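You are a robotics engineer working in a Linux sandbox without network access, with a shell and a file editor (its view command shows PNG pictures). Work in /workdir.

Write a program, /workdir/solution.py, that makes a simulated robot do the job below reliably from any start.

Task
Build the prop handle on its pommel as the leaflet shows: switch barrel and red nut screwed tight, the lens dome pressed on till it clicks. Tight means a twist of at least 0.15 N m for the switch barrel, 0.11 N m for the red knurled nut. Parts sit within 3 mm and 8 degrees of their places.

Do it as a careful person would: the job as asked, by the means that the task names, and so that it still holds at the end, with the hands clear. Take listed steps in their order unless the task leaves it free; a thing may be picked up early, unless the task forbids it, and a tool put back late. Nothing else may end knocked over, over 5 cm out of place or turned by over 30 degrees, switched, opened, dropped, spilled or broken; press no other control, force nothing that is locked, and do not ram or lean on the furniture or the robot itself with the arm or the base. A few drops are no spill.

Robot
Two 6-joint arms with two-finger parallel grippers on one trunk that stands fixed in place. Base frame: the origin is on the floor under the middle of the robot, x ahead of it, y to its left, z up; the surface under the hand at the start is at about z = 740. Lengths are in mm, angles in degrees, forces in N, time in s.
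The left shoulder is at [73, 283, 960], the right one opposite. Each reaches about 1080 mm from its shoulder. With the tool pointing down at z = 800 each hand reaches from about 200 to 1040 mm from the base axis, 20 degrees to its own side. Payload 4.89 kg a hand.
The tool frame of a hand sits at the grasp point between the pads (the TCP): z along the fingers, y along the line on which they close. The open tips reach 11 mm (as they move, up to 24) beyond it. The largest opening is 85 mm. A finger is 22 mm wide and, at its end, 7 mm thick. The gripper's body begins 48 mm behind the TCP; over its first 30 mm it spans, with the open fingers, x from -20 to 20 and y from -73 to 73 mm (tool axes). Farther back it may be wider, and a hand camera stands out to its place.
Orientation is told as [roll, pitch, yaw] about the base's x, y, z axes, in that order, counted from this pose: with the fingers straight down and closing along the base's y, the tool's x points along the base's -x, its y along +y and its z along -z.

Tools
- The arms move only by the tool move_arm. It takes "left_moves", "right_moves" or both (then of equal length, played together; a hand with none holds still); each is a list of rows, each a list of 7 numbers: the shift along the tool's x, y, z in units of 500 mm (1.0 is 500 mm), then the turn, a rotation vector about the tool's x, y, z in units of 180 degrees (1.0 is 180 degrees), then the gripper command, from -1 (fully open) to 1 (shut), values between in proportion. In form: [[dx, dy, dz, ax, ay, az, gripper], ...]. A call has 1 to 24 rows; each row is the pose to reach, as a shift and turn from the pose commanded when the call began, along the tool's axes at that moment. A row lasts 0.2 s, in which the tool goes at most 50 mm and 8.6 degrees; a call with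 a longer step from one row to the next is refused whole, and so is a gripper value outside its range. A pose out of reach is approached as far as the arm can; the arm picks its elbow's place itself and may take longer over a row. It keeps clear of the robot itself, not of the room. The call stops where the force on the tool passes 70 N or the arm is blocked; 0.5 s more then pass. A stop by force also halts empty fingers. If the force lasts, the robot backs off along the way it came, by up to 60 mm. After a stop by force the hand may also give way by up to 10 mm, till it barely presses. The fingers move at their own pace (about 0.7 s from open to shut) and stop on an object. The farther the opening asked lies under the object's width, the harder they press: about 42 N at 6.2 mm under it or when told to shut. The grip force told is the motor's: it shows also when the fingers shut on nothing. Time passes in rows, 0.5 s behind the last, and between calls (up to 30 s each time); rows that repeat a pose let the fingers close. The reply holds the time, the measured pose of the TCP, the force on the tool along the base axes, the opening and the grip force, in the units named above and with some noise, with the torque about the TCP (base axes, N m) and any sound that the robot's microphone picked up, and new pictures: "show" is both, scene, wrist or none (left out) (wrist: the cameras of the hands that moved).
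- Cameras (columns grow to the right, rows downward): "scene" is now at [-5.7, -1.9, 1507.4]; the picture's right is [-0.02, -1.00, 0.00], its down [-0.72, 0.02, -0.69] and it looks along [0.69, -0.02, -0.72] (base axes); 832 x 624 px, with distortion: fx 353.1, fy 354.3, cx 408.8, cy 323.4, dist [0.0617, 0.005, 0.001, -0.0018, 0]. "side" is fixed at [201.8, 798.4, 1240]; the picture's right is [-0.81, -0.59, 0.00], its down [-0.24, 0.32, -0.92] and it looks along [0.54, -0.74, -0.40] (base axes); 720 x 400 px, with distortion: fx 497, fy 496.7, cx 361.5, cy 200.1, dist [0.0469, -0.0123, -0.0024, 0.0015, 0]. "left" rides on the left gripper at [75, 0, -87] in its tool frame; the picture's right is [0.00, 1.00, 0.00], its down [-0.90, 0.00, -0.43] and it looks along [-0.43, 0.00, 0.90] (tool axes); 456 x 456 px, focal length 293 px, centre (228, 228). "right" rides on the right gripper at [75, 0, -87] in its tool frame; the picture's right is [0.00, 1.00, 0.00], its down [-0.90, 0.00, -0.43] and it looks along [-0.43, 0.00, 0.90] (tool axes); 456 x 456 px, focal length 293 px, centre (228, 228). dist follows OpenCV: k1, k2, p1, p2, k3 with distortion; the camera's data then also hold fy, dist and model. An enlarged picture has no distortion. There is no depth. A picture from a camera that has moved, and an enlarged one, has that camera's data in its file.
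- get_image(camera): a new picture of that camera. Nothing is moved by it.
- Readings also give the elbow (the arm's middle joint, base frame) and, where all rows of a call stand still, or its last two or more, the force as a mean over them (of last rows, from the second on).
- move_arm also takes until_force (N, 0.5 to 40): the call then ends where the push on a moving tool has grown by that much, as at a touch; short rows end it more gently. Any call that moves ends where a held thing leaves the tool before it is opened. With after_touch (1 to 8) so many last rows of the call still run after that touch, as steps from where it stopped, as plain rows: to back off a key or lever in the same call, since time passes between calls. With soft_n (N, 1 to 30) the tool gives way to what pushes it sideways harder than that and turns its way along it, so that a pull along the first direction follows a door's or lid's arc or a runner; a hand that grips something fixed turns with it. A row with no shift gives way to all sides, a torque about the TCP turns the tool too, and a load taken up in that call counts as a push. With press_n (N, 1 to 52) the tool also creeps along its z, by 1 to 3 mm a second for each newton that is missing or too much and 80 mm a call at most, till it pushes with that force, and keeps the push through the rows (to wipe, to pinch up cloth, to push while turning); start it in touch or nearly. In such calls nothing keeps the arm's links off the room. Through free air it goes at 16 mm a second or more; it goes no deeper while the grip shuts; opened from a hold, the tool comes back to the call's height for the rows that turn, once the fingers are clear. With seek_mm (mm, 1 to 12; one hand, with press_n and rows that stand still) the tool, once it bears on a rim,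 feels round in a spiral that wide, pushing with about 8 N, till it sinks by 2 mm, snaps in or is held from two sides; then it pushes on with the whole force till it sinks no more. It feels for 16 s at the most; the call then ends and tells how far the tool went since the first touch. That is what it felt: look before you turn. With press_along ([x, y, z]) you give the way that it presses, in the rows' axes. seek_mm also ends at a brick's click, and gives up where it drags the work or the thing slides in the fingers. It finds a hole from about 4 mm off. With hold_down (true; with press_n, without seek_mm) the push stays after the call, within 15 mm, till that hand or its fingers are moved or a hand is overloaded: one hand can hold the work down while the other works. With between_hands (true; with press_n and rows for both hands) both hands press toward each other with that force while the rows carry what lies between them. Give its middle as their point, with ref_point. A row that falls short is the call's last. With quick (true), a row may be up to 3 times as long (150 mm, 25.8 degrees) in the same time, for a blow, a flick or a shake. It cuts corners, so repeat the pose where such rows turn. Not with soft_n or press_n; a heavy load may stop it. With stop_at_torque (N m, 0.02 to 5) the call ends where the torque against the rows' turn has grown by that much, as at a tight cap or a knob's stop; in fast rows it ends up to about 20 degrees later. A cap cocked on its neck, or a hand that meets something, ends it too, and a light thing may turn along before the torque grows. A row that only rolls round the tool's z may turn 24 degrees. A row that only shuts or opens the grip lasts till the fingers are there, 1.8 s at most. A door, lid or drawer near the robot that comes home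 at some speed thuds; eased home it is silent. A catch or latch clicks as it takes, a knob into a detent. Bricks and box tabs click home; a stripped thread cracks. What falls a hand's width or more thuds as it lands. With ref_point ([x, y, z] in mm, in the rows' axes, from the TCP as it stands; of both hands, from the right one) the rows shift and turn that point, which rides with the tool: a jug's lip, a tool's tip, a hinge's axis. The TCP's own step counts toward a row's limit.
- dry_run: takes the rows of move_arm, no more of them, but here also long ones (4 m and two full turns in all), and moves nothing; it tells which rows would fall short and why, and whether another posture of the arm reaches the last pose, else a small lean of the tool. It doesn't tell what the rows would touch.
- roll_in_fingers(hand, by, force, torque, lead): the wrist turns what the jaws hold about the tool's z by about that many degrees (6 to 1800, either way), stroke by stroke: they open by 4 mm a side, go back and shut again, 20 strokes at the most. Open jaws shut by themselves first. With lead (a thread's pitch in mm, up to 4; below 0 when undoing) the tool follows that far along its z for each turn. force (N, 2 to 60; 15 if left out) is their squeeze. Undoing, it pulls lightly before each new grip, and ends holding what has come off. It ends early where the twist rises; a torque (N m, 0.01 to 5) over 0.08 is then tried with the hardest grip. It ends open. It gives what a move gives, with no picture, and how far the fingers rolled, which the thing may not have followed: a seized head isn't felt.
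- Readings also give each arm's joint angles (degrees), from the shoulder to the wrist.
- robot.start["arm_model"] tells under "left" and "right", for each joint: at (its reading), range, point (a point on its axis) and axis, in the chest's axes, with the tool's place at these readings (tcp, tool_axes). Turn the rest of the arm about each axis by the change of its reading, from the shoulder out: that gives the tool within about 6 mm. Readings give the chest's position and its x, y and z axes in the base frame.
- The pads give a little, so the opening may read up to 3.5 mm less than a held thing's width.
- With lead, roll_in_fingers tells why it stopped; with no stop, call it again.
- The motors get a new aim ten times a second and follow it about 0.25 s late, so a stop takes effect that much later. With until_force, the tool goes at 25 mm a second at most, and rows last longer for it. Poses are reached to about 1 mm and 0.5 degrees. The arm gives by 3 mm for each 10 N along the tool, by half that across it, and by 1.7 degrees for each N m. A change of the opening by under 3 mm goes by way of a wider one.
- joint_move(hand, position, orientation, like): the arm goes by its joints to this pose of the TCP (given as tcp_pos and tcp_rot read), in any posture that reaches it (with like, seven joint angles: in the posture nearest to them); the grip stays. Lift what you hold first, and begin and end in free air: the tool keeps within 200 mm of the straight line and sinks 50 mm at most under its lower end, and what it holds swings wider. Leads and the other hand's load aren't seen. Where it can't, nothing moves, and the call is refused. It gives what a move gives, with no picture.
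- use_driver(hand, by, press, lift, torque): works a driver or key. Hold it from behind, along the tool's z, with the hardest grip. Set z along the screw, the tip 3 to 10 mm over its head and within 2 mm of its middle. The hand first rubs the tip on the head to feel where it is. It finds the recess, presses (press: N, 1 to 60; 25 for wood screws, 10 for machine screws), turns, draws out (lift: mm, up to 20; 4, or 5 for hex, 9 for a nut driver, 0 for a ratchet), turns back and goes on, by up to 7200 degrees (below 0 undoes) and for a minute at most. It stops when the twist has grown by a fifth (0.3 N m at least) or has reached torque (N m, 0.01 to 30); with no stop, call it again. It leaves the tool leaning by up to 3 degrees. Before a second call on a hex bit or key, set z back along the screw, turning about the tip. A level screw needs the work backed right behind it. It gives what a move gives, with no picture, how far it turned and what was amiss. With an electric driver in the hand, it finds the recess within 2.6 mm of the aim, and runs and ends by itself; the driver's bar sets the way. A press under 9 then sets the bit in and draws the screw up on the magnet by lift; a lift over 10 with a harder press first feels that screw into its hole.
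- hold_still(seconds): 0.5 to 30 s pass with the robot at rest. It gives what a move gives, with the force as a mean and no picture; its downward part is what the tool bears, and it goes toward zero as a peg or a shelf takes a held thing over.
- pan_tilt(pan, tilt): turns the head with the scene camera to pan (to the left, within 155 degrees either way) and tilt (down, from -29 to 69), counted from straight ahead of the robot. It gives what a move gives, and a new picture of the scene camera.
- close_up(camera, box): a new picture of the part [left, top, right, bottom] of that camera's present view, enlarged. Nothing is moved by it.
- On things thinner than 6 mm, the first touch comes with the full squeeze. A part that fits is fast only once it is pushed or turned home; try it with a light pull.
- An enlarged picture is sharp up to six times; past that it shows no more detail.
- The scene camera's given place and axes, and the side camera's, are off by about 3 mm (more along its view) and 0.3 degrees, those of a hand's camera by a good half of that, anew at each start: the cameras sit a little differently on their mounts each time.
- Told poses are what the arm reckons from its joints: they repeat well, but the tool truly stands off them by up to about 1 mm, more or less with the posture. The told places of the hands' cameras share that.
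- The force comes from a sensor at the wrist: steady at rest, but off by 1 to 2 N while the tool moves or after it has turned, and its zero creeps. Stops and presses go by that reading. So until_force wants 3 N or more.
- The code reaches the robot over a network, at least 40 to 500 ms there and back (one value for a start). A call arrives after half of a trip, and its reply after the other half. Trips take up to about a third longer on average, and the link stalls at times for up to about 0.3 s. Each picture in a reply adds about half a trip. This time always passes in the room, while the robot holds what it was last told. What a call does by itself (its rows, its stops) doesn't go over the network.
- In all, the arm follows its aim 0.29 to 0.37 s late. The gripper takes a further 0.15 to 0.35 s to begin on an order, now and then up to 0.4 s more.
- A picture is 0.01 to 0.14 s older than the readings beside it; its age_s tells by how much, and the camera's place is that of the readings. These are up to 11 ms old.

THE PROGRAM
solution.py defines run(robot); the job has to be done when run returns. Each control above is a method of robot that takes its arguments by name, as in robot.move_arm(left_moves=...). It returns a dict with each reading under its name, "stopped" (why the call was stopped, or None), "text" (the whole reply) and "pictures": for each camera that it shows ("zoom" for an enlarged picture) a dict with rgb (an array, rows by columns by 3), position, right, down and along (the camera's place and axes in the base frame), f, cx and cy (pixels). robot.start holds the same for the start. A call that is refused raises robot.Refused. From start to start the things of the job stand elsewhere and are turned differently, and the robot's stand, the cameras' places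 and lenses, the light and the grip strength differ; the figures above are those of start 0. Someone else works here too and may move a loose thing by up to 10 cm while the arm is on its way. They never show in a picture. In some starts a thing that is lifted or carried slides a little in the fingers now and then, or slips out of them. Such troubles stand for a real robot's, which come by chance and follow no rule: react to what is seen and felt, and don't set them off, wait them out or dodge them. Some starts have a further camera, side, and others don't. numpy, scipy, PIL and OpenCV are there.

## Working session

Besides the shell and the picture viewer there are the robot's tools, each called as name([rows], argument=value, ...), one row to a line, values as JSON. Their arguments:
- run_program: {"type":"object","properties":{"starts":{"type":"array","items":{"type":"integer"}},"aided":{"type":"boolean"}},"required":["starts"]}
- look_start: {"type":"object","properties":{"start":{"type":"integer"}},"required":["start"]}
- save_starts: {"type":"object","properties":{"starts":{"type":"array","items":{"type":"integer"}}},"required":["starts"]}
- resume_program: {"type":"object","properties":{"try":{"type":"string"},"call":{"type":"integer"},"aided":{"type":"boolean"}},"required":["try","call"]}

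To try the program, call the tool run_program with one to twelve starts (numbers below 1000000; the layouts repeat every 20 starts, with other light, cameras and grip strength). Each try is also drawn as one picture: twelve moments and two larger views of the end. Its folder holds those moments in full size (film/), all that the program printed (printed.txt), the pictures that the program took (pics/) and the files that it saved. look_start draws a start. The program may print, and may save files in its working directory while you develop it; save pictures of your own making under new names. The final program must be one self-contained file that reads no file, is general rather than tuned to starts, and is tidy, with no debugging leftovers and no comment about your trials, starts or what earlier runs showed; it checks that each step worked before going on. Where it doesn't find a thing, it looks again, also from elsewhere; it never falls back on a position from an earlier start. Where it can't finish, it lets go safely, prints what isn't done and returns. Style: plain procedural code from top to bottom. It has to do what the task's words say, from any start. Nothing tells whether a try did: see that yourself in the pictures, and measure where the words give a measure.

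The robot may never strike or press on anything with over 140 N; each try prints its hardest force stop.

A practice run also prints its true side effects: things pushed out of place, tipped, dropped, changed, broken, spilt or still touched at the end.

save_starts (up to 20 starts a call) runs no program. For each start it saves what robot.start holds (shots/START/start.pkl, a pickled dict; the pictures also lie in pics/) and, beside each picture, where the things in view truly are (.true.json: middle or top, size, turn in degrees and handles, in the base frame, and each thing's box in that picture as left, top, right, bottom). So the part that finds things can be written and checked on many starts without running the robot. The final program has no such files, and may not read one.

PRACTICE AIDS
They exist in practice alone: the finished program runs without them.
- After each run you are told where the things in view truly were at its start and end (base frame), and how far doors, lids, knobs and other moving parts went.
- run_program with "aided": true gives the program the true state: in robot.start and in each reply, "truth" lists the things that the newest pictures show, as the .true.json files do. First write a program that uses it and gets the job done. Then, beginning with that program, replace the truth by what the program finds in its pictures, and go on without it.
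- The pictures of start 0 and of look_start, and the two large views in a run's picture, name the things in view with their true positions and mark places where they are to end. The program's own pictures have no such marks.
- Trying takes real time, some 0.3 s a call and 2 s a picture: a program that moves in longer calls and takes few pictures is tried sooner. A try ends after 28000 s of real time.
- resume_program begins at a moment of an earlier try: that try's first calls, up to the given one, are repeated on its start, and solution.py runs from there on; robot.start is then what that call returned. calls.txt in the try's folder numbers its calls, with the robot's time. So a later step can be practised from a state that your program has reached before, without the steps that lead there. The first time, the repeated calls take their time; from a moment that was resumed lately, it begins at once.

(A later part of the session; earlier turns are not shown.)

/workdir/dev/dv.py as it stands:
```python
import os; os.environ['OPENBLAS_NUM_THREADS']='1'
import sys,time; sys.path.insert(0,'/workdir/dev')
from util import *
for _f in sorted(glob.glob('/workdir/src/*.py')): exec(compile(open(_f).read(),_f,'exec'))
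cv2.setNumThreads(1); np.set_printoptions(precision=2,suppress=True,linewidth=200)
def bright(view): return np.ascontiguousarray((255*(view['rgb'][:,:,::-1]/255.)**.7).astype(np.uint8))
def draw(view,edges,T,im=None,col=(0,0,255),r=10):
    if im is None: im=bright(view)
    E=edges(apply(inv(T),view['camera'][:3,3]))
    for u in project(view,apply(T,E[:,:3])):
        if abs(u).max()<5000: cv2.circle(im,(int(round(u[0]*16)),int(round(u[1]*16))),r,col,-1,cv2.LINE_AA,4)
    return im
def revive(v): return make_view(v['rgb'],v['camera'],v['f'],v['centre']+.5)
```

```bash
cd /workdir && cat dev/t8.py dev/t21.py dev/sub.py; ls dev; cat dev/trace*.py | head -120
```

```text
from dv import *
def load(run):
    out=[]
    with open(f'/workdir/runs/{run}/data.pkl','rb') as f:
        while True:
            try: out.append(pickle.load(f))
            except EOFError: return out
def vw(run,v): return make_view(np.ascontiguousarray(cv2.imread(f'/workdir/runs/{run}/v{v["id"]:04d}.png')[:,:,::-1]),v['camera'],v['f'],v['centre']+.5)
if __name__=='__main__':
  for run in ['015_start20','015_start28','012_start2','012_start6']:
    for d in [d for d in load(run) if d[0]=='fit' and d[2]=='sight'][:3]:
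        views=[vw(run,v) for v in d[3][1]]; t0=time.time(); g=d[3][2]
        T,s=search(rod_outline,views,g,18); dt=time.time()-t0
        R=[fit(rod_outline, views, frame(sh) @ g, (2, 2, 2, 0.1, 0.1, 0), rounds=4, tries=60) for sh in product(range(-18,19,6),repeat=3)]
        wrong=[(round(float(sc),2),place(P-T).round(1).tolist()) for P,sc in R if norm(place(P-T))>1.2]
        print(run,d[1],place(T),round(s,2),'%.1fs'%dt,len(R)-len(wrong),sorted(wrong)[-2:])
# regression of close-up recognition on stored views
from t8 import *
from multiprocessing import Pool
def one(run):
    D=load(run); W={d[1]:d[3] for d in D if d[0]=='view'}; out=[]; best={}
    for d in D:
        if d[0]=='recognise' and d[3][3] in (10,30): 
            k=d[3][0]['id']
            if k not in best or d[5][1]>best[k][5][1]: best[k]=d
    for k,d in list(best.items())[::int(os.environ.get('EV',1))]:
        world.update(W[k]); v=vw(run,d[3][0]); t0=time.time()
        p,s=best_of(recognise(v,d[3][1],d[3][2],sl) for sl in (10,30))
        out.append((run,k,d[3][1],round(float(d[5][1]),2),round(float(s),2),round(float(norm(place(p-d[5][0]))),1),round(float(tilt(d[5][0]))),round(float(tilt(p))),round(time.time()-t0,2)))
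    return out
if __name__=='__main__':
    R=sum(Pool(2).map(one,sys.argv[1:]),[])
    print(len(R),'mean old/new',np.mean([r[3] for r in R]),np.mean([r[4] for r in R]),'time',np.mean([r[-1] for r in R]))
    for r in R:
        if r[5]>1.2 or r[4]<.5 or abs(r[6]-r[7])>4: print(*r)
import re
def sub(f,a,b,n=1):
    p=f'/workdir/src/{f}.py'; s=open(p).read(); assert s.count(a)>=1,('missing',a); assert n==0 or s.count(a)==n,(s.count(a),a); open(p,'w').write(s.replace(a,b))
def redef(f,text):
    """replace top-level functions by name; new ones go after the previously replaced one"""
    p=f'/workdir/src/{f}.py'; s=open(p).read(); pos=len(s)
    for part in re.split(r'(?m)^(?=def )',text):
        if not part.strip(): continue
        name=re.match(r'def (\w+)',part)[1]; part=part.rstrip()+'\n\n\n'
        m=re.search(rf'(?ms)^def {name}\(.*?(?=^\S|\Z)',s)
        a,b=m.span() if m else (pos,pos)
        s=s[:a]+part+s[b:]; pos=a+len(part)
    open(p,'w').write(s)
def undef(f,*names):
    p=f'/workdir/src/{f}.py'; s=open(p).read()
    for name in names:
        s,n=re.subn(rf'(?ms)^def {name}\(.*?(?=^\S|\Z)','',s); assert n==1,name
    open(p,'w').write(s)
bar.py
barz.py
calib.py
calib2.py
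calib3.py
calib4.py
calib5.py
dv.py
e1.py
e2.py
e3.py
e4.py
e5.py
e6.py
e7.py
e8.py
e9.py
lib0.py
lib1.py
log.py
make.py
mont.py
o1.png
rep.sh
sol.py
stats.py
sub.py
t1.py
t10.py
t11.py
t12.py
t13.py
t14.py
t15.py
t16.py
t17.py
t18.py
t19.py
t2.py
t20.py
t21.py
t22.py
t23.py
t3.py
t4.py
t5.py
t6.py
t7.py
t8.py
t9.py
tracer.py
util.py
v1.py
x_awk.py
x_curve.py
x_ident.py


import pickle as _pk, traceback as _tb, time as _time, sys as _sys
np.set_printoptions(precision=2, suppress=True, linewidth=220)
cv2.setNumThreads(1)
_T = dict(depth=0, n=0, t=0, pics=0)
def _out(*a):
    if 'f' not in _T: _T['f'] = open('trace.txt', 'w'); _T['p'] = open('data.pkl', 'wb')
    print(f"{_T['n']:4d} {_T['t']:6.1f}", ' ' * _T['depth'], *a, file=_T['f'], flush=True)
def _s(v):
    if isinstance(v, np.ndarray):
        if v.shape == (4, 4): return f"<{v[0,3]:.1f} {v[1,3]:.1f} {v[2,3]:.1f} t{min(tilt(v),180-tilt(v)):.1f}{'v' if tilt(v)>90 else ''} y{yaw(v):.0f}>"
        return str(v.round(2)) if v.size <= 3 else '..'
    if isinstance(v, dict): return f"#{v.get('id')}" if 'rgb' in v else _s([v.get(k) for k in ('kind', 'pose', 'score')])
    if isinstance(v, (list, tuple)): return '(' + ' '.join(_s(x) for x in v[:6]) + ')'
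    if isinstance(v, (float, np.floating)): return f'{v:.2f}'
    if callable(v): return '.'
    return str(v)
def _slim(v):
    if isinstance(v, dict) and 'rgb' in v: return {k: v.get(k) for k in ('id', 'camera', 'f', 'centre')}
    if isinstance(v, list): return [_slim(x) for x in v]
    return None if callable(v) else v
def _wrap(name, before=False, quiet=False):
    f = globals()[name]
    def g(*a, **k):
        if _T.get('quiet'): return f(*a, **k)
        if before: _out(name, *map(_s, a))
        _T['depth'] += 1; _T['quiet'] = quiet; t0 = _time.process_time()
        try: r = f(*a, **k)
        except Exception as e:
            if not hasattr(e, 'told'):
                e.told = 1; _out('!!', name, repr(e)[:300])
                if name == 'move': _out(_s(tool(a[0])), 'goal', _s(a[1]), reading(a[0], 'joint angles'))
            raise
        finally: _T['depth'] -= 1; _T['quiet'] = False
        if name in ('hand_view', 'scene_view'):
            r['id'] = _T['n']; cv2.imwrite(f"v{_T['n']:04d}.png", r['rgb'][:, :, ::-1]); _pk.dump(('view', _T['n'], _slim(r), dict(world)), _T['p']); _T['p'].flush()
            return r
        if name in ('fit', 'search', 'recognise', 'find_marker'): _pk.dump((name, _T['n'], _sys._getframe(1).f_code.co_name, [_slim(x) for x in a], k, r), _T['p']); _T['p'].flush()
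        if name in ('fit', 'search'): _out(name, _s(a[1]), _s(r), 'd', _s(place(r[0] - a[2])))
        elif name == 'feel': _out('feel', _s(r), _s(tool(a[0])), 'err', _s(place(tool(a[0]) - a[1])), 'F', reading(a[0], 'contact_force'))
        elif name == 'set_fingers':
            if reading(a[0], 'gripper_force') > 3: _out('grip', reading(a[0], 'finger_gap'), reading(a[0], 'gripper_force'), 'F', reading(a[0], 'contact_force'))
        elif name == 'find_parts': _out('parts', *[f"{p['kind'][:3]}{place(p['pose'])[:2].round().astype(int).tolist()}t{tilt(p['pose']):.0f}:{p['score']:.2f}" for p in world['loose']])
        elif name == 'plan_grasp' and r: _out('plan', _s(r), 'grip', _s(inv(r[1]) @ a[0]['pose']), posture(r[0], r[1])['angles'].round(), f'{_time.process_time()-t0:.1f}s')
        elif name == 'wind':
            if abs(a[4] - a[3]) > 8 and (k or len(a) > 6): _out('wind', r, _s(tool(a[0])), 'F', reading(a[0], 'contact_force'), reading(a[0], 'ft_torque')[2])
        elif name == 'move':
            e = norm(place(tool(a[0]) - a[1])), angle_between(tool(a[0]), a[1])
            if e[0] > 3.9 or e[1] > 1.5: _out('move err', _s(e), _s(tool(a[0])), 'goal', _s(a[1]))
        elif name == 'twist': _T.setdefault('tw', []).append(round(float(r), 2))
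        elif name == 'tighten': _out('tighten', r, _T.pop('tw'))
        elif not before: _out(name, *map(_s, a[:2]), '->', _s(r))
        return r
    globals()[name] = g
for _n in 'build survey pick put_down line_up thread_on look_in_hand inspect run_down reach_in press_dome clear_hands restart_thread turn_by'.split(): _wrap(_n, True)
for _n in 'fit search recognise find_marker find_parts plan_grasp'.split(): _wrap(_n, quiet=True)
for _n in 'move hand_view scene_view feel set_fingers wind twist tighten'.split(): _wrap(_n)
class _Robot:
    def __init__(s, r): s._r = r; s.start = r.start; s.Refused = r.Refused
    def __getattr__(s, n):
        def f(**kw):
            try: r = getattr(s._r, n)(**kw)
            finally: _T['n'] += 1
            _T['t'] = r.get('t', _T['t'])
            if _T['t'] - _T.get('since', _T['t']) > 1100: raise TimeoutError('step takes too long')
            if n == 'move_arm':
                extra = [l[:150] for l in r['text'].split('\n') if l.strip() and not l.startswith(('t:', 'left_', 'right_', 'chest', 'head', 'right joints', 'left joints')) and 'as much as was asked' not in l and 'torque grew' not in l]
                if extra: _out('>>', *extra)
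                if 'press_n' in kw:
                    h = 'left' if 'left_moves' in kw else 'right'; _out('press', kw['press_n'], kw.get('seek_mm', ''), r[h + '_tcp_pos'], r[h + '_contact_force'])
            return r
        return f
_build = build
def build(kind):
    if _T.get('done') != world['done']: _T['done'] = world['done']; _T['since'] = _T['t']
    _out('state'); _pk.dump(({k: v for k, v in rig.items() if k not in ('robot', 'reply')}, world), open(f"state{_T['n']}.pkl", 'wb'))
    return _build(kind)
_run = run
def run(robot):
    _out('start')
    try:
        if _RESUME:
            r, w = _pk.load(open(_RESUME, 'rb')); _T['n'] = int(_RESUME.split('state')[-1][:-4]); robot = _Robot(robot)
            r.setdefault('heard', ''); rig.update(r, robot=robot, reply=robot.hold_still(seconds=.5)); world.update(w)
            for _ in range(_STEPS):
                if world['done'] < 16: build(ORDER[world['done']]); world['done'] += 1
            clear_hands()
        else: _run(_Robot(robot))
    except Exception:
        _out(_tb.format_exc()); print('CRASH')
    _out('end')
```

```bash
cd /workdir && sed -n 1,62p runs/026_start58/trace.txt | cut -c1-190; cat dev/x_awk.py
```

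```text
   0    0.0  start
   1    0.0  fit (#None) (<2.4 2.1 -3.2 t0.1 y0> 0.94) d [ 2.41  2.08 -3.23]
   3    3.0  fit (#None) (<2.4 2.1 -3.2 t0.1 y0> 0.95) d [ 2.41  2.08 -3.25]
   4    3.0  fit (#None) (<1.9 -0.2 0.4 t0.2 y-0> 0.93) d [ 1.86 -0.15  0.36]
   6    6.1  fit (#None) (<1.9 -0.1 0.4 t0.2 y-0> 0.93) d [ 1.87 -0.14  0.35]
  10    7.7  fit (#10) (<681.8 -98.7 743.8 t0.3 y-0> 0.84) d [-2.2  -0.66  3.78]
  14   14.1  search (#12 #14) (<689.1 -102.5 898.3 t0.0 y-0> 0.59) d [ 7.27 -3.8  -4.64]
  14   14.1  clear_hands
  16   19.6  survey
  20   20.7   fit (#20) (<682.0 -98.7 743.6 t0.2 y-0> 0.84) d [-7.09  3.73  4.45]
  20   20.7   fit (#20) (<899.3 -224.6 739.1 t0.0 y3> 0.62) d [25.45 28.12  0.  ]
  20   20.7   fit (#20) (<899.3 -224.6 739.1 t0.0 y3> 0.62) d [ 25.38 -21.88   0.  ]
  20   20.7   fit (#20) (<894.2 -133.7 739.1 t0.0 y3> 0.95) d [20.24 19.04  0.  ]
  20   20.7   fit (#20) (<894.2 -133.7 739.1 t0.0 y3> 0.95) d [ 20.17 -30.95   0.  ]
  20   20.7   fit (#20) (<890.4 -66.4 739.1 t0.0 y3> 0.30) d [ 16.28 -13.66   0.  ]
  20   20.7   fit (#20) (<884.7 35.6 739.1 t0.0 y3> 0.49) d [10.44 38.27  0.  ]
  20   20.7   fit (#20) (<884.5 38.5 739.1 t0.0 y3> 0.49) d [10.21 -8.83  0.  ]
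  20   20.7   parts red[559, -135]t0:0.88 bra[491, 191]t0:0.87 bra[489, 266]t0:0.87 bra[548, 250]t0:0.85 fin[702, -279]t0:0.84 bel[485, 22]t0:0.82 lea[469, 78]t0:0.78 lea[582, 186]t0:0.78 le
  20   20.7  state
  20   20.7  build belt collar
  20   20.7   pick (belt collar <485.0 21.7 744.1 t0.0 y-92> 0.82)
  20   20.7    plan (left <480.0 24.9 763.8 t0.0v y148> False) grip <-6.0 0.0 19.7 t0.0v y-120> [-30.   0.   0.   2.] 0.7s
  23   39.2    recognise #23 belt collar -> (<483.7 21.7 744.1 t0.0 y-91> 0.75)
  23   39.2    recognise #23 belt collar -> (<483.7 21.7 744.1 t0.0 y-91> 0.75)
  23   39.2    recognise #23 leather grip ring -> (<481.4 23.2 748.1 t0.0 y-121> 0.46)
  23   39.2    recognise #23 brass spacer -> (<482.1 22.6 749.6 t0.0 y-121> 0.61)
  23   39.2    recognise #23 finned neck -> (<482.4 22.6 746.1 t0.0 y-121> 0.60)
  23   39.2    recognise #23 flared emitter -> (<483.6 21.7 740.4 t0.0 y-121> 0.25)
  23   39.2    recognise #23 white ring -> (<484.5 21.2 743.1 t0.0 y-121> 0.27)
  23   39.2    plan (left <481.1 23.2 763.8 t0.0v y149> False) grip <-3.0 0.0 19.7 t0.0v y-120> [-30.   0.   0.   1.] 0.7s
  26   49.8    feel 3.01 <481.2 23.3 766.8 t0.5v y149> err [0.11 0.07 3.  ] F [0.1 0.4 1.2]
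  27   51.5    !! pick RuntimeError('the left hand missed its hold')
  27   51.5  clear_hands
  29   56.9  survey
  33   58.0   fit (#33) (<682.0 -98.7 743.6 t0.2 y-0> 0.84) d [-7.08  3.72  4.44]
  33   58.0   parts red[559, -135]t0:0.88 bra[489, 266]t0:0.87 bra[491, 191]t0:0.86 bra[548, 250]t0:0.85 fin[702, -279]t0:0.83 bel[485, 22]t0:0.81 lea[582, 186]t0:0.78 lea[469, 78]t0:0.78 le
  33   58.0  state
  33   58.0  build belt collar
  33   58.0   pick (belt collar <485.0 22.5 744.1 t0.0 y-92> 0.81)
  33   58.0    plan (left <480.0 25.7 763.8 t0.0v y148> False) grip <-6.0 0.0 19.7 t0.0v y-120> [-30.   0.   0.   2.] 0.9s
  35   75.4    recognise #35 belt collar -> (<483.5 22.5 744.1 t0.0 y-91> 0.74)
  35   75.4    recognise #35 belt collar -> (<483.5 22.5 744.1 t0.0 y-91> 0.73)
  35   75.4    recognise #35 leather grip ring -> (<481.3 23.9 748.1 t0.0 y-122> 0.45)
  35   75.4    recognise #35 brass spacer -> (<482.0 23.4 749.7 t0.0 y-122> 0.60)
  35   75.4    recognise #35 finned neck -> (<482.3 23.4 746.1 t0.0 y-164> 0.60)
  35   75.4    recognise #35 flared emitter -> (<483.8 22.3 739.3 t0.0 y-122> 0.24)
  35   75.4    recognise #35 white ring -> (<484.2 22.0 743.1 t0.0 y-122> 0.25)
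  35   75.4    plan (left <480.9 24.0 763.8 t0.0v y149> False) grip <-3.0 -0.0 19.7 t0.0v y-120> [-30.   0.   0.   1.] 0.7s
  38   86.3    feel 3.01 <481.0 23.9 766.8 t0.2v y149> err [ 0.06 -0.12  3.  ] F [-0.4 -0.6  1.9]
  39   88.0    !! pick RuntimeError('the left hand missed its hold')
  39   88.0  clear_hands
  41   93.3  survey
  45   94.5   fit (#45) (<682.0 -98.7 743.6 t0.2 y-0> 0.84) d [-7.09  3.73  4.46]
  45   94.5   parts red[559, -135]t0:0.88 bra[491, 191]t0:0.87 bra[489, 266]t0:0.87 bra[548, 250]t0:0.85 fin[702, -279]t0:0.84 bel[485, 23]t0:0.81 len[559, -457]t0:0.80 lea[582, 186]t0:0.78 
  45   94.5  state
  45   94.5  build belt collar
  45   94.5   pick (belt collar <485.3 23.3 744.1 t0.0 y-92> 0.81)
  45   94.5    plan (left <480.2 26.4 763.8 t0.0v y148> False) grip <-6.0 0.0 19.7 t0.0v y-120> [-30.   0.   0.   2.] 0.8s
  47  119.4    recognise #47 belt collar -> (<483.9 23.1 744.1 t0.0 y-91> 0.74)
  47  119.4    recognise #47 belt collar -> (<483.9 23.1 744.1 t0.0 y-91> 0.74)
  47  119.4    recognise #47 leather grip ring -> (<484.5 23.8 747.2 t22.7 y118> 0.44)
  47  119.4    recognise #47 brass spacer -> (<482.3 24.0 749.7 t0.0 y-121> 0.60)

_b2 = build
def _things():
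    r = rig['robot'].get_image(camera='scene'); T = r['truth']; return T['things'] if isinstance(T, dict) else T
def _stack():
    S = sorted([t for t in _things() if 'centre' in t and norm(np.subtract(t['centre'][:2], rod_tip()[:2])) < 12], key=lambda t: t['centre'][2])
    return ' '.join(f"{t['centre'][2]:.0f}" for t in S)
def _lay(kind, lean, g):
    part = locate(kind)
    P = spare_places(kind, part['pose']) @ frame(axes=about(Y, -lean))
    P = raised(P, world['board'][2, 3] + BOARD_TOP + 4 - apply(P[0], hull(kind))[:, 2].min())
    keep = plan_release; SR = dict(SELF_RIGHTING); SELF_RIGHTING[kind] = 0
    def pr(hand, k, grip, places):
        a = np.degrees(np.arctan2(grip[1, 1], grip[1, 0])) - 90
        return keep(hand, k, grip, np.concatenate([P @ frame(axes=about(Z, s - a)) for s in (0, 180)]))
    globals()['plan_release'] = pr
    try:
        hand, direct = pick(part)
        goal = pr(hand, kind, look_in_hand(hand), P)
    finally: globals()['plan_release'] = keep; SELF_RIGHTING.clear(); SELF_RIGHTING.update(SR)
    if goal is None: raise RuntimeError('dev: cannot lay')
    put_down(hand, goal); world['loose'].pop()
def build(kind):
    if _T.get('laid') != world['done']:
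        _T['laid'] = world['done']
        g = np.random.default_rng(int(abs(rig['robot'].start['pictures']['scene']['f']) * 1000) + world['done'] + _SEED)
        if g.random() < _AWK.get(world['done'], 0):
            _out('LAY', kind); _lay(kind, 90, g); what = 90
            if kind == EMITTER and g.random() < 0.5: survey(); _lay(kind, 180, g); what = 180
            survey(); _out('LAID', [(t['centre'], t.get('tilt')) for t in _things() if kind in t['name'] and t['centre'][2] < 780])
    return _b2(kind)
```

```bash
cd /workdir && for r in 52 55 57 58; do grep -B7 -A1 "fell short" runs/026_start$r/trace.txt | grep -v "row 1 (row 1" | cut -c1-200; echo; done
```

```text
 325  796.7   fit (#325) (<668.4 -74.4 805.1 t0.7 y-114> 0.61) d [-0.7   0.18  1.17]
 325  796.7  put_down left <631.6 128.1 777.4 t65.5v y180>
 328  808.1   feel 0 <632.0 127.7 781.5 t65.5v y-180> err [ 0.39 -0.43  0.06] F [-0.2  0.1 -0.2]
 330  812.2   feel 4.08 <632.0 127.9 774.5 t65.5v y180> err [ 0.39 -0.23  4.06] F [-0.1  0.   0.6]
 332  815.8    >> left hand out of reach, approached as far as the arm can: row 4 (row 4: joint 3 at its end (1 is at the shoulder); short by 13.0 mm and 0.0 degrees)
 334  818.2    !! move RuntimeError('the left arm fell short')
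 334  818.2    <660.9 128.9 789.2 t64.9v y-180> goal <672.8 127.8 793.2 t65.5v y180> [10.6 87.   0.   3.  25.5 80.2  4.6]
--
 802 1796.8   fit (#802) (<862.6 -243.4 791.7 t0.8 y-96> 0.59) d [-1.11  0.11  1.26]
 802 1796.8  put_down right <634.2 -37.2 773.7 t65.6v y165>
 804 1804.2   feel 0 <633.5 -37.1 777.3 t65.3v y166> err [-0.71  0.06 -0.41] F [0.  0.5 0.2]
 806 1808.0   feel 4.59 <634.2 -37.0 771.3 t65.6v y165> err [-0.01  0.16  4.59] F [-0.8 -0.2  1.1]
 808 1811.4    >> right hand out of reach, approached as far as the arm can: row 3 (row 3: joint 3 at its end (1 is at the shoulder); short by 5.0 mm and 0.0 degrees)
 810 1813.8    !! move RuntimeError('the right arm fell short')
 810 1813.8    <660.7 -45.3 784.7 t65.1v y165> goal <673.9 -47.3 789.9 t65.6v y165> [12.6 88.4  0.   1.1 27.1 65.4 12.5]

 573  935.3   fit (#573) (<572.3 -304.0 800.8 t0.4 y-79> 0.62) d [ 0.24 -0.06 -0.14]
 573  935.3  put_down right <635.0 -37.9 775.4 t65.7v y165>
 575  941.7   feel 0 <635.4 -38.1 778.8 t65.6v y165> err [ 0.38 -0.24 -0.64] F [-0.1 -0.1 -0.8]
 577  945.2   feel 3.09 <635.4 -37.7 771.5 t65.7v y165> err [0.38 0.16 3.06] F [-0.6  0.6  1.3]
 579  948.0    >> right hand out of reach, approached as far as the arm can: row 3 (row 3: joint 3 at its end (1 is at the shoulder); short by 15.0 mm and 0.0 degrees)
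 581  949.7    !! move RuntimeError('the right arm fell short')
 581  949.7    <662.6 -47.2 785.6 t65.5v y165> goal <675.0 -48.2 790.0 t65.7v y165> [12.2 88.4  0.   1.2 26.8 64.9 12. ]

 559 1004.2   fit (#559) (<824.5 29.5 806.0 t0.4 y-21> 0.65) d [-0.1  -0.65  0.09]
 559 1004.2  put_down right <633.8 -36.3 782.1 t66.5v y165>
 562 1015.6   feel 0 <633.9 -36.2 786.2 t66.4v y165> err [0.15 0.13 0.09] F [ 0.1 -0.2  0.2]
 564 1019.4   feel 4.61 <633.5 -36.0 779.7 t66.4v y164> err [-0.25  0.33  4.59] F [0.2 0.1 0. ]
 566 1022.5    >> right hand out of reach, approached as far as the arm can: row 3 (row 3: joint 3 at its end (1 is at the shoulder); short by 17.0 mm and 0.0 degrees)
 568 1024.7    !! move RuntimeError('the right arm fell short')
 568 1024.7    <659.5 -45.6 793.2 t66.2v y165> goal <673.3 -46.6 797.7 t66.4v y164> [12.3 88.   0.   1.1 25.7 64.8 11.8]

 227  486.9   fit (#227) (<489.5 266.2 788.5 t0.2 y-71> 0.75) d [-0.44  0.02  0.83]
 227  486.9  put_down left <586.3 71.8 775.7 t65.9v y165>
 229  493.9   feel 0 <586.6 71.9 779.7 t65.7v y165> err [ 0.31  0.11 -0.05] F [-0.3 -0.6 -0.6]
 231  497.8   feel 2.98 <586.7 71.8 771.7 t65.8v y165> err [0.41 0.01 2.95] F [0.1 0.3 0.7]
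 233  501.2    >> left hand out of reach, approached as far as the arm can: row 3 (row 3: joint 3 at its end (1 is at the shoulder); short by 5.0 mm and 0.0 degrees)
 235  503.3    !! move RuntimeError('the left arm fell short')
 235  503.3    <612.7 66.3 785.0 t65.6v y165> goal <626.3 61.1 790.1 t65.8v y165> [19.3 88.3  0.   1.1 23.9 86.   1.8]
```

```bash
cd /workdir && sed -n 18,48p runs/022_start58/trace.txt | cut -c1-190; echo; sed -n 62,82p runs/026_start58/trace.txt | cut -c1-190; echo; for f in runs/0{15,16,17,18,19,20,21,22}_start*/trace.txt; do grep -A14 -m1 "pick (belt" $f | grep plan | tail -1 | cut -c14-130 | sed "s|^|${f:5:12}|"; done
```

```text
  20   20.9   parts red[560, -135]t0:0.87 bra[489, 266]t0:0.86 bra[491, 191]t0:0.85 fin[702, -279]t0:0.85 bra[548, 250]t0:0.85 bel[485, 22]t0:0.82 lea[582, 186]t0:0.79 lea[469, 78]t0:0.78 gr
  20   20.9  state
  20   20.9  build belt collar
  20   20.9   pick (belt collar <485.0 21.5 744.3 t0.0 y-92> 0.82)
  20   20.9    plan (left <479.9 24.7 764.0 t0.0v y148> True) grip <-6.0 0.0 19.7 t0.0v y-120> [-30.   0.   0.   2.] 0.9s
  23   39.8    recognise #23 belt collar -> (<483.5 21.8 744.3 t0.0 y-91> 0.69)
  23   39.8    recognise #23 belt collar -> (<483.5 21.8 744.3 t0.0 y-91> 0.69)
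  23   39.8    recognise #23 leather grip ring -> (<484.2 22.6 747.2 t23.0 y118> 0.44)
  23   39.8    recognise #23 white ring -> (<484.2 21.4 743.3 t0.0 y-121> 0.23)
  23   39.8    recognise #23 flared emitter -> (<483.5 21.8 740.3 t0.0 y-121> 0.25)
  23   39.8    recognise #23 finned neck -> (<482.2 22.7 746.3 t0.0 y-121> 0.38)
  23   39.8    plan (left <480.9 23.4 764.0 t0.0v y149> True) grip <-3.0 0.0 19.7 t0.0v y-120> [-30.   0.   0.   1.] 0.7s
  26   48.3    feel 0 <480.6 22.3 766.2 t0.4v y149> err [-0.3  -1.07  2.22] F [-1.2  0.3  6.2]
  27   50.9    grip 35.8 20.7 F [-1.1  3.4 14.4]
  29   53.8   thread_on left
  29   53.8    line_up left
  34   60.1     search (#32 #34) (<688.2 -102.0 899.1 t0.0 y0> 0.55) d [-0.84  0.46  0.55]
  34   60.1     look_in_hand left
  35   60.1      fit (#35) (<685.2 -135.3 924.2 t6.5 y-85> 0.32) d [ 1.77 -0.88  1.11]
  35   60.1      fit (#35) (<683.5 -134.4 926.2 t5.9 y-86> 0.30) d [0.05 0.1  3.16]
  38   67.0    feel 0 <684.6 -99.3 918.6 t3.5v y153> err [ 0.19 -0.61 -0.16] F [ 0.  -0.2 -0.1]
  39   70.4    feel 0 <684.4 -98.5 855.3 t3.5v y153> err [-0.01  0.19  0.54] F [ 0.6 -0.3  0.4]
  41   74.0   inspect left
  43   76.1    fit (#43) (<687.2 -102.2 782.3 t0.4 y-86> 0.67) d [-1.82  0.24  3.02]
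  43   76.1    find_marker #43 belt collar -> (<687.2 -102.2 782.3 t0.4 y-92> 0.80)
  43   76.1   turn_by <687.2 -102.2 782.3 t0.4 y-92> -6.05
  43   76.1    reach_in -6.05
  46   85.9     feel 0 <690.0 -89.3 797.6 t35.8v y88> err [ 0.47 -0.22 -0.19] F [0.3 0.2 0.2]
  47   88.3    grip 35.8 20.2 F [0.  0.3 0.3]
  50   93.4   inspect left
  53   98.7    fit (#53) (<688.5 -101.4 782.5 t0.3 y-92> 0.69) d [-0.51  1.12  3.16]

  47  119.4    recognise #47 brass spacer -> (<482.3 24.0 749.7 t0.0 y-121> 0.60)
  47  119.4    recognise #47 finned neck -> (<482.6 23.9 746.1 t0.0 y-121> 0.61)
  47  119.4    recognise #47 flared emitter -> (<491.4 18.2 716.9 t0.0 y-121> 0.45)
  47  119.4    recognise #47 white ring -> (<484.6 22.6 743.1 t0.0 y-121> 0.26)
  47  119.4    plan (left <481.3 24.6 763.8 t0.0v y149> False) grip <-3.0 0.0 19.7 t0.0v y-120> [-30.   0.   0.   1.] 0.6s
  50  129.2    feel 3.11 <481.3 24.4 766.9 t0.3v y149> err [ 0.   -0.21  3.1 ] F [-0.2  0.3  1. ]
  51  130.9    !! pick RuntimeError('the left hand missed its hold')
  51  130.9  clear_hands
  53  136.2  survey
  57  137.4   fit (#57) (<682.0 -98.7 743.6 t0.2 y-0> 0.84) d [-7.08  3.72  4.45]
  57  137.4   parts red[559, -135]t0:0.88 bra[489, 266]t0:0.87 bra[491, 191]t0:0.87 bra[548, 250]t0:0.85 fin[702, -279]t0:0.83 bel[485, 24]t0:0.82 len[559, -457]t0:0.80 lea[469, 78]t0:0.78 l
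  57  137.4  state
  57  137.4  build belt collar
  57  137.4   pick (belt collar <485.5 24.0 744.1 t0.0 y-92> 0.82)
  57  137.4    plan (left <480.4 27.2 763.8 t0.0v y148> False) grip <-6.0 0.0 19.7 t0.0v y-120> [-30.   0.   0.   3.] 0.8s
  59  161.4    recognise #59 belt collar -> (<483.8 24.0 744.1 t0.0 y-92> 0.72)
  59  161.4    recognise #59 belt collar -> (<483.7 24.0 744.1 t0.0 y-92> 0.72)
  59  161.4    recognise #59 leather grip ring -> (<481.5 25.4 748.1 t0.0 y-121> 0.45)
  59  161.4    recognise #59 brass spacer -> (<482.1 24.9 749.9 t0.0 y-121> 0.58)
  59  161.4    recognise #59 finned neck -> (<482.5 24.8 746.1 t0.0 y-92> 0.59)
  59  161.4    recognise #59 flared emitter -> (<487.2 22.7 728.3 t9.6 y-108> 0.26)

015_start28/  plan (left <926.0 301.4 763.0 t0.0v y-148> True) grip <0.0 0.0 19.7 t0.0v y-0> [  1.   0.   0. -31.] 0.0s
016_start20/  plan (left <600.5 347.8 770.7 t11.2v y149> True) grip <-0.0 0.0 21.0 t12.0v y-10> [ 3.  8.  8. 34.] 0.1s
016_start24/  plan (left <513.7 218.8 775.2 t0.0v y161> True) grip <0.0 0.0 19.7 t0.0v y20> [-8.  0.  0. 11.] 0.1s
016_start27/  plan (left <562.8 275.2 776.1 t0.0v y-158> True) grip <0.0 -0.0 19.7 t0.0v y-20> [ -1.   0.   0. -23.] 0.0s
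016_start29/  plan_grasp (belt collar <737.0 225.6 754.9 t44.8 y102> 0.44) -> None
019_start40/  plan (left <595.8 350.6 772.0 t21.2v y157> True) grip <0.0 -0.0 22.3 t0.0v y-0> [ 8. 21. -3. 30.] 0.1s
019_start41/  plan (left <518.3 214.1 774.5 t0.0v y-157> True) grip <0.0 0.0 19.7 t0.0v y170> [ -9.   0.   0. -32.] 0.1s
019_start42/  plan (left <564.9 352.0 764.8 t0.0v y-174> True) grip <0.0 -0.0 19.7 t0.0v y170> [8. 0. 0. 1.] 0.1s
019_start43/  plan (right <488.2 64.1 771.7 t19.2v y-155> True) grip <3.0 0.0 21.0 t0.0v y170> [ 41.  15. -13.  16.] 0.1s
019_start45/  plan (left <611.4 177.8 774.8 t0.0v y-178> True) grip <0.0 0.0 19.7 t0.0v y-180> [-11.   0.   0. -13.] 0.1s
019_start49/  plan (left <756.9 231.7 772.0 t14.8v y137> True) grip <0.0 -0.0 22.3 t12.0v y41> [ -2. -13.  -8.  42.] 0.3s
022_start50/  plan (left <758.5 417.0 764.0 t0.0v y167> True) grip <0.0 -0.0 19.7 t0.0v y-170> [11.  0.  0. 23.] 0.0s
022_start51/  plan (right <592.0 -50.3 774.9 t0.0v y-119> True) grip <0.0 0.0 19.7 t0.0v y-10> [ 23.   0.   0. -38.] 0.1s
022_start52/  plan (left <541.8 229.5 772.9 t19.0v y-162> True) grip <0.0 0.0 19.7 t0.0v y-0> [ -8.  19.   3. -24.] 0.1s
022_start53/  plan (right <705.9 120.5 775.4 t0.0v y-115> True) grip <0.0 -0.0 19.7 t0.0v y-10> [ 31.   0.   0. -34.] 0.1s
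022_start54/  plan (left <834.5 344.5 764.1 t0.0v y142> True) grip <0.0 0.0 19.7 t0.0v y10> [ 4.  0.  0. 42.] 0.0s
022_start55/  plan (left <804.1 279.9 775.8 t0.0v y172> True) grip <0.0 0.0 19.7 t0.0v y-0> [-0.  0.  0.  8.] 0.1s
022_start56/  plan (left <488.2 32.1 764.5 t0.0v y-170> True) grip <-3.0 0.0 19.7 t0.0v y-50> [-29.   0.   0. -39.] 0.0s
022_start57/  plan (left <645.2 261.9 776.9 t0.0v y163> True) grip <0.0 0.0 19.7 t0.0v y180> [-2.  0.  0. 14.] 0.1s
022_start58/  plan (left <480.9 23.4 764.0 t0.0v y149> True) grip <-3.0 0.0 19.7 t0.0v y-120> [-30.   0.   0.   1.] 0.7s
022_start59/  plan (left <784.7 238.3 775.9 t0.0v y-135> True) grip <0.0 -0.0 19.7 t0.0v y170> [ -4.   0.   0. -49.] 0.0s
022_start62/  plan (left <565.4 352.3 764.9 t0.0v y-174> True) grip <0.0 0.0 19.7 t0.0v y170> [8. 0. 0. 1.] 0.1s
```

```bash
cd /workdir && cat dev/bar.py; python dev/bar.py 026_start50 026_start52 026_start55 026_start57 026_start58 022_start50 022_start51 022_start52 022_start54 022_start55 022_start57 022_start58 022_start59 022_start62; ls runs/026_start52 | grep -v -E "^(v0|state)"; cat runs/026_start52/printed.txt
```

```text
import sys,re
for r in sys.argv[1:]:
    out=[];on=False;grip=None
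    for l in open(f'/workdir/runs/{r}/trace.txt'):
        if 'build switch' in l: on=True
        if 'build green' in l: break
        if not on: continue
        if 'thread_on' in l: out=['ON-'+l.split()[-1][0]]
        m=re.search(r'find_marker.* y(-?\d+)> ([\d.]+)',l)
        if m and float(m[2])>.3: out.append('y%d'%(int(m[1])%360))
        m=re.search(r'tighten (-?[\d.]+)',l)
        if m: out.append('T%.2f'%float(m[1]))
        m=re.search(r'restart_thread \w+ (\S+) (\S+)',l)
        if m: out.append('\n     RE%d'%float(m[2]))
        m=re.search(r'reach_in (\S+)',l)
        if m and float(m[1])>0: out.append('s%d'%float(m[1]))
        if 'run_down' in l: out.append('rd')
        if '!!' in l: out.append('!!')
        m=re.search(r' grip [\d.]+ ([\d.]+)',l)
        if m: grip=m[1]
    print(r,'grip',grip,*out)
026_start50 grip 45.0 ON-l rd y206 s45 T0.29 y190 s45 T0.55 y180 !!
026_start52 grip 38.7 ON-r rd y152 s45 T0.24 y110 s45 T0.40 y64 s45 T0.47 y36 s45 T0.50 y22
026_start55 grip 42.5 ON-l rd y164 s45 T0.25 y120 s45 T0.38 y76 s45 T0.59 y48
026_start57 grip 38.3 ON-r rd y164 s45 T0.23 y122 s45 T0.41 y90 s45 T0.46 y60 s45 T0.57 y46
026_start58 grip 21.3 ON-r rd y200 s45 T0.15 y158 s45 T0.25 y128 s45 T0.30 y100 s45 T0.38 y76 s45 T0.44 y64
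022_start50 grip 43.8 ON-l rd y192 s15 T0.38 y178
022_start51 grip 44.1 ON-r rd y172 s45 T0.25 y130 
     RE222 y130 y172 y216 y262 rd y200 s23 T0.17 y178 s45 T0.30 y146 
     RE262 y146 y190 y234 y280 rd y236 s45 T0.25 y194 s17 T0.30 y178
022_start52 grip 38.6 ON-r rd y200 s23 T0.25 y182
022_start54 grip 24.9 ON-l !! rd y220 s43 T0.34 y190 s13 T0.27 y190 s13 T0.27 y188 
     RE152 y188 y218 y264 y308 rd y328 s45 T0.05 rd y188 s11 T0.20 y176 s45 T0.33 y168 
     RE170 y168 y212 y254 y300 rd y190 s13 T0.11 y178 s45 T0.25 y166
022_start55 grip 43.8 ON-l rd y212 s35 T0.37 y190 s13 T0.32 y188 s11 T0.28 y188 
     RE152 y188 y220 y266 y310 rd y166 s45 T0.34 y144 
     RE194 y144 y188 y234 y278 rd y218 s41 T0.50 y192
022_start57 grip 38.4 ON-r rd y234 s45 T0.11 y190 s13 T0.14 y178 s45 T0.22 y134 s45 T0.31 y126 
     RE226 y126 y170 y214 y258 rd y216 s39 T0.23 y178 s45 T0.30 y160 
     RE252 y160 y204 y248 y294 rd y74 s45 T0.04 rd y244 s45 T0.24 y200 s23 T0.34 y182
022_start58 grip 21.3 ON-r rd y216 s39 T0.22 y188 s11 T0.17 y188 s11 T0.18 y186 s45 T0.30 y182
022_start59 grip 25.7 ON-r rd y236 s45 T0.14 y202 s25 T0.17 y190 s13 T0.08 y188 s11 T0.14 y188 s45 T0.28 y182
022_start62 grip 30.7 ON-r rd y218 s41 T0.32 y190 s13 T0.20 y190 s13 T0.18 y190 
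     RE150 y190 y222 y266 y310 rd y174 s45 T0.29 y154 
     RE182 y154 y186 y232 y276 rd y200 s23 T0.23 y184 s45 T0.30 y178
calls.txt
data.pkl
film
film.png
pics
printed.txt
solution.py
trace.txt
At the belt collar: the belt collar is not where it was seen.
At the belt collar: the belt collar is not where it was seen.
At the belt collar: the belt collar is not where it was seen.
At the belt collar: the belt collar is not where it was seen.
At the belt collar: the belt collar is not where it was seen.
At the belt collar: the belt collar is not where it was seen.
At the belt collar: no belt collar is in sight.
At the leather grip ring: the left arm fell short.
At the flared emitter: dev: cannot lay.
At the red knurled nut: the right arm fell short.
The red knurled nut took a twist of 0.32 N m.
The prop handle is built.
```

```bash
cd /workdir && for r in 022_start55 022_start59 022_start50; do echo == $r; awk '/build switch/{on=1} /build green/{exit} /restart_thread/{exit} on' runs/$r/trace.txt | awk '/run_down/{on=1} on' | grep -E "find_marker|tighten|grip|feel|reach_in" | tail -n +6| cut -c1-200; done
```

```text
== 022_start55
 302  486.3    grip 7.2 44.2 F [ 1.8  0.5 -3.7]
 309  498.5    find_marker #309 switch barrel -> (<738.3 47.7 908.4 t0.3 y-148> 0.58)
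 309  498.5   reach_in 35.00
 313  506.9    feel 0 <733.0 45.1 919.7 t30.0v y-148> err [ 0.02  0.7  -0.56] F [-0.2 -0.2 -0.3]
 322  518.7    grip 35.6 43.6 F [ 0.   0.1 -0.8]
 338  536.8   tighten 0.3748177849616536 [0.09, 0.08, 0.1, 0.09, 0.11, 0.08, 0.07, 0.09, 0.12, 0.08, 0.06, 0.06, 0.07, -0.01, 0.0, -0.01, 0.14, 0.14, 0.18, 0.22, 0.26, 0.33, 0.36, 0.39, 0.2, 0.22, 0.4
 341  539.5    find_marker #341 switch barrel -> (<738.3 47.9 908.6 t0.2 y-170> 0.58)
 341  539.5   reach_in 13.00
 343  544.5    feel 0 <732.9 47.4 920.3 t29.8v y-170> err [0.79 0.71 0.04] F [-0.6 -0.3 -0.5]
 352  555.0    grip 35.6 43.8 F [-0.6  0.3 -0.3]
 361  565.4   tighten 0.3176366695288346 [0.0, 0.0, 0.0, -0.0, -0.03, -0.02, 0.35, 0.28, 0.08, 0.12, 0.22, 0.0, 0.01, 0.02]
 364  568.1    find_marker #364 switch barrel -> (<738.3 47.7 908.5 t0.2 y-172> 0.59)
 364  568.1   reach_in 11.00
 366  573.0    feel 0 <731.7 46.8 920.1 t30.2v y-172> err [-0.37 -0.11 -0.16] F [-0.4 -0.2  0.1]
 375  584.2    grip 35.6 43.0 F [-0.1  0.2 -0.5]
 383  593.5   tighten 0.28140023217192733 [-0.01, 0.01, -0.0, -0.0, 0.0, 0.02, 0.33, 0.24, 0.05, 0.23, 0.01, 0.01, -0.01]
 386  596.4    find_marker #386 switch barrel -> (<738.0 47.6 908.4 t0.2 y-172> 0.59)
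== 022_start59
 300  539.7    find_marker #300 switch barrel -> (<687.9 47.0 908.6 t0.3 y-124> 0.52)
 300  539.7   reach_in 45
 303  548.8    feel 0 <691.2 52.7 920.0 t30.1v y-124> err [ 0.11  0.28 -0.33] F [0.5 0.4 0.9]
 312  562.2    grip 35.6 25.3 F [-0.4  0.4  0.4]
 331  586.4   tighten 0.14378033070417656 [0.08, 0.04, 0.07, 0.06, 0.05, 0.05, 0.05, 0.05, 0.04, 0.03, 0.04, 0.01, 0.04, 0.01, 0.03, 0.0, 0.09, 0.07, 0.14, 0.12, 0.16, 0.11, 0.12, 0.09, 0.25, 0.26, 0.
 334  590.6    find_marker #334 switch barrel -> (<687.9 47.0 908.8 t0.2 y-158> 0.58)
 334  590.6   reach_in 25.00
 337  598.0    feel 0 <681.0 44.0 920.3 t29.8v y-158> err [-0.56 -0.7  -0.03] F [-0.4 -0.2 -0.1]
 346  611.2    grip 35.6 26.0 F [-0.4  0.1 -0.3]
 359  630.3   tighten 0.17160145495103205 [0.02, 0.02, 0.03, 0.07, 0.04, 0.06, 0.19, 0.21, 0.17, 0.21, 0.19, 0.12, 0.1, 0.14, 0.3, 0.05, 0.03, 0.05]
 362  633.4    find_marker #362 switch barrel -> (<688.0 46.9 908.7 t0.3 y-170> 0.58)
 362  633.4   reach_in 13.00
 364  639.0    feel 0 <681.4 46.2 920.1 t29.8v y-170> err [ 0.21  0.21 -0.23] F [-0.2  0.4  0.1]
 373  651.3    grip 35.6 25.7 F [ 0.3 -0.1  0. ]
 382  664.6   tighten 0.07708908321803046 [0.02, 0.05, 0.02, 0.04, 0.02, -0.02, 0.06, 0.13, -0.02, 0.03, 0.12, 0.01, 0.03, 0.02]
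 385  667.8    find_marker #385 switch barrel -> (<688.0 47.0 908.5 t0.3 y-172> 0.59)
 385  667.8   reach_in 11.00
 387  673.3    feel 0 <682.0 45.9 920.6 t30.1v y-172> err [ 0.85 -0.31  0.27] F [-0.9 -0.8  0.2]
 396  685.1    grip 35.6 26.0 F [ 0.2 -1.1 -0.2]
 404  695.8   tighten 0.13937372721772923 [0.02, 0.03, 0.02, 0.05, 0.07, 0.1, 0.24, 0.2, 0.16, 0.18, 0.04, 0.04, 0.05]
 407  699.0    find_marker #407 switch barrel -> (<687.8 47.0 908.6 t0.3 y-172> 0.58)
 407  699.0   reach_in 45
 409  704.5    feel 0 <681.0 45.6 920.1 t30.2v y-172> err [-0.15 -0.61 -0.23] F [-0.1 -0.1 -0.6]
 418  718.1    grip 35.6 25.7 F [-0.4  0.5 -0.8]
 428  730.9   tighten 0.2837023959287591 [0.1, 0.09, 0.11, -0.01, -0.06, -0.02, 0.23, 0.12, 0.05, 0.1, 0.28, 0.39, 0.05, 0.05, 0.05]
 431  734.1    find_marker #431 switch barrel -> (<688.0 46.8 909.0 t0.2 y-178> 0.58)
== 022_start50
 301  508.6    grip 7.6 45.1 F [-1.1  1.6  0.7]
 308  521.2    find_marker #308 switch barrel -> (<738.5 -2.2 908.4 t0.1 y-168> 0.59)
 308  521.2   reach_in 15.00
 311  527.9    feel 0 <733.6 -3.2 920.2 t30.2v y-168> err [0.95 0.42 0.71] F [-0.1 -0.1  0. ]
 320  539.7    grip 35.6 43.8 F [-0.1  0.6  0. ]
 329  550.3   tighten 0.3760666532905253 [-0.07, -0.06, -0.05, -0.06, -0.06, -0.06, 0.01, -0.05, 0.02, -0.07, 0.01, 0.02, 0.02, 0.04, 0.03, 0.04, 0.23, 0.25, 0.33, 0.37, 0.42, 0.01, 0.01, 0.02]
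 332  553.1    find_marker #332 switch barrel -> (<738.5 -2.2 908.4 t0.1 y178> 0.59)
```

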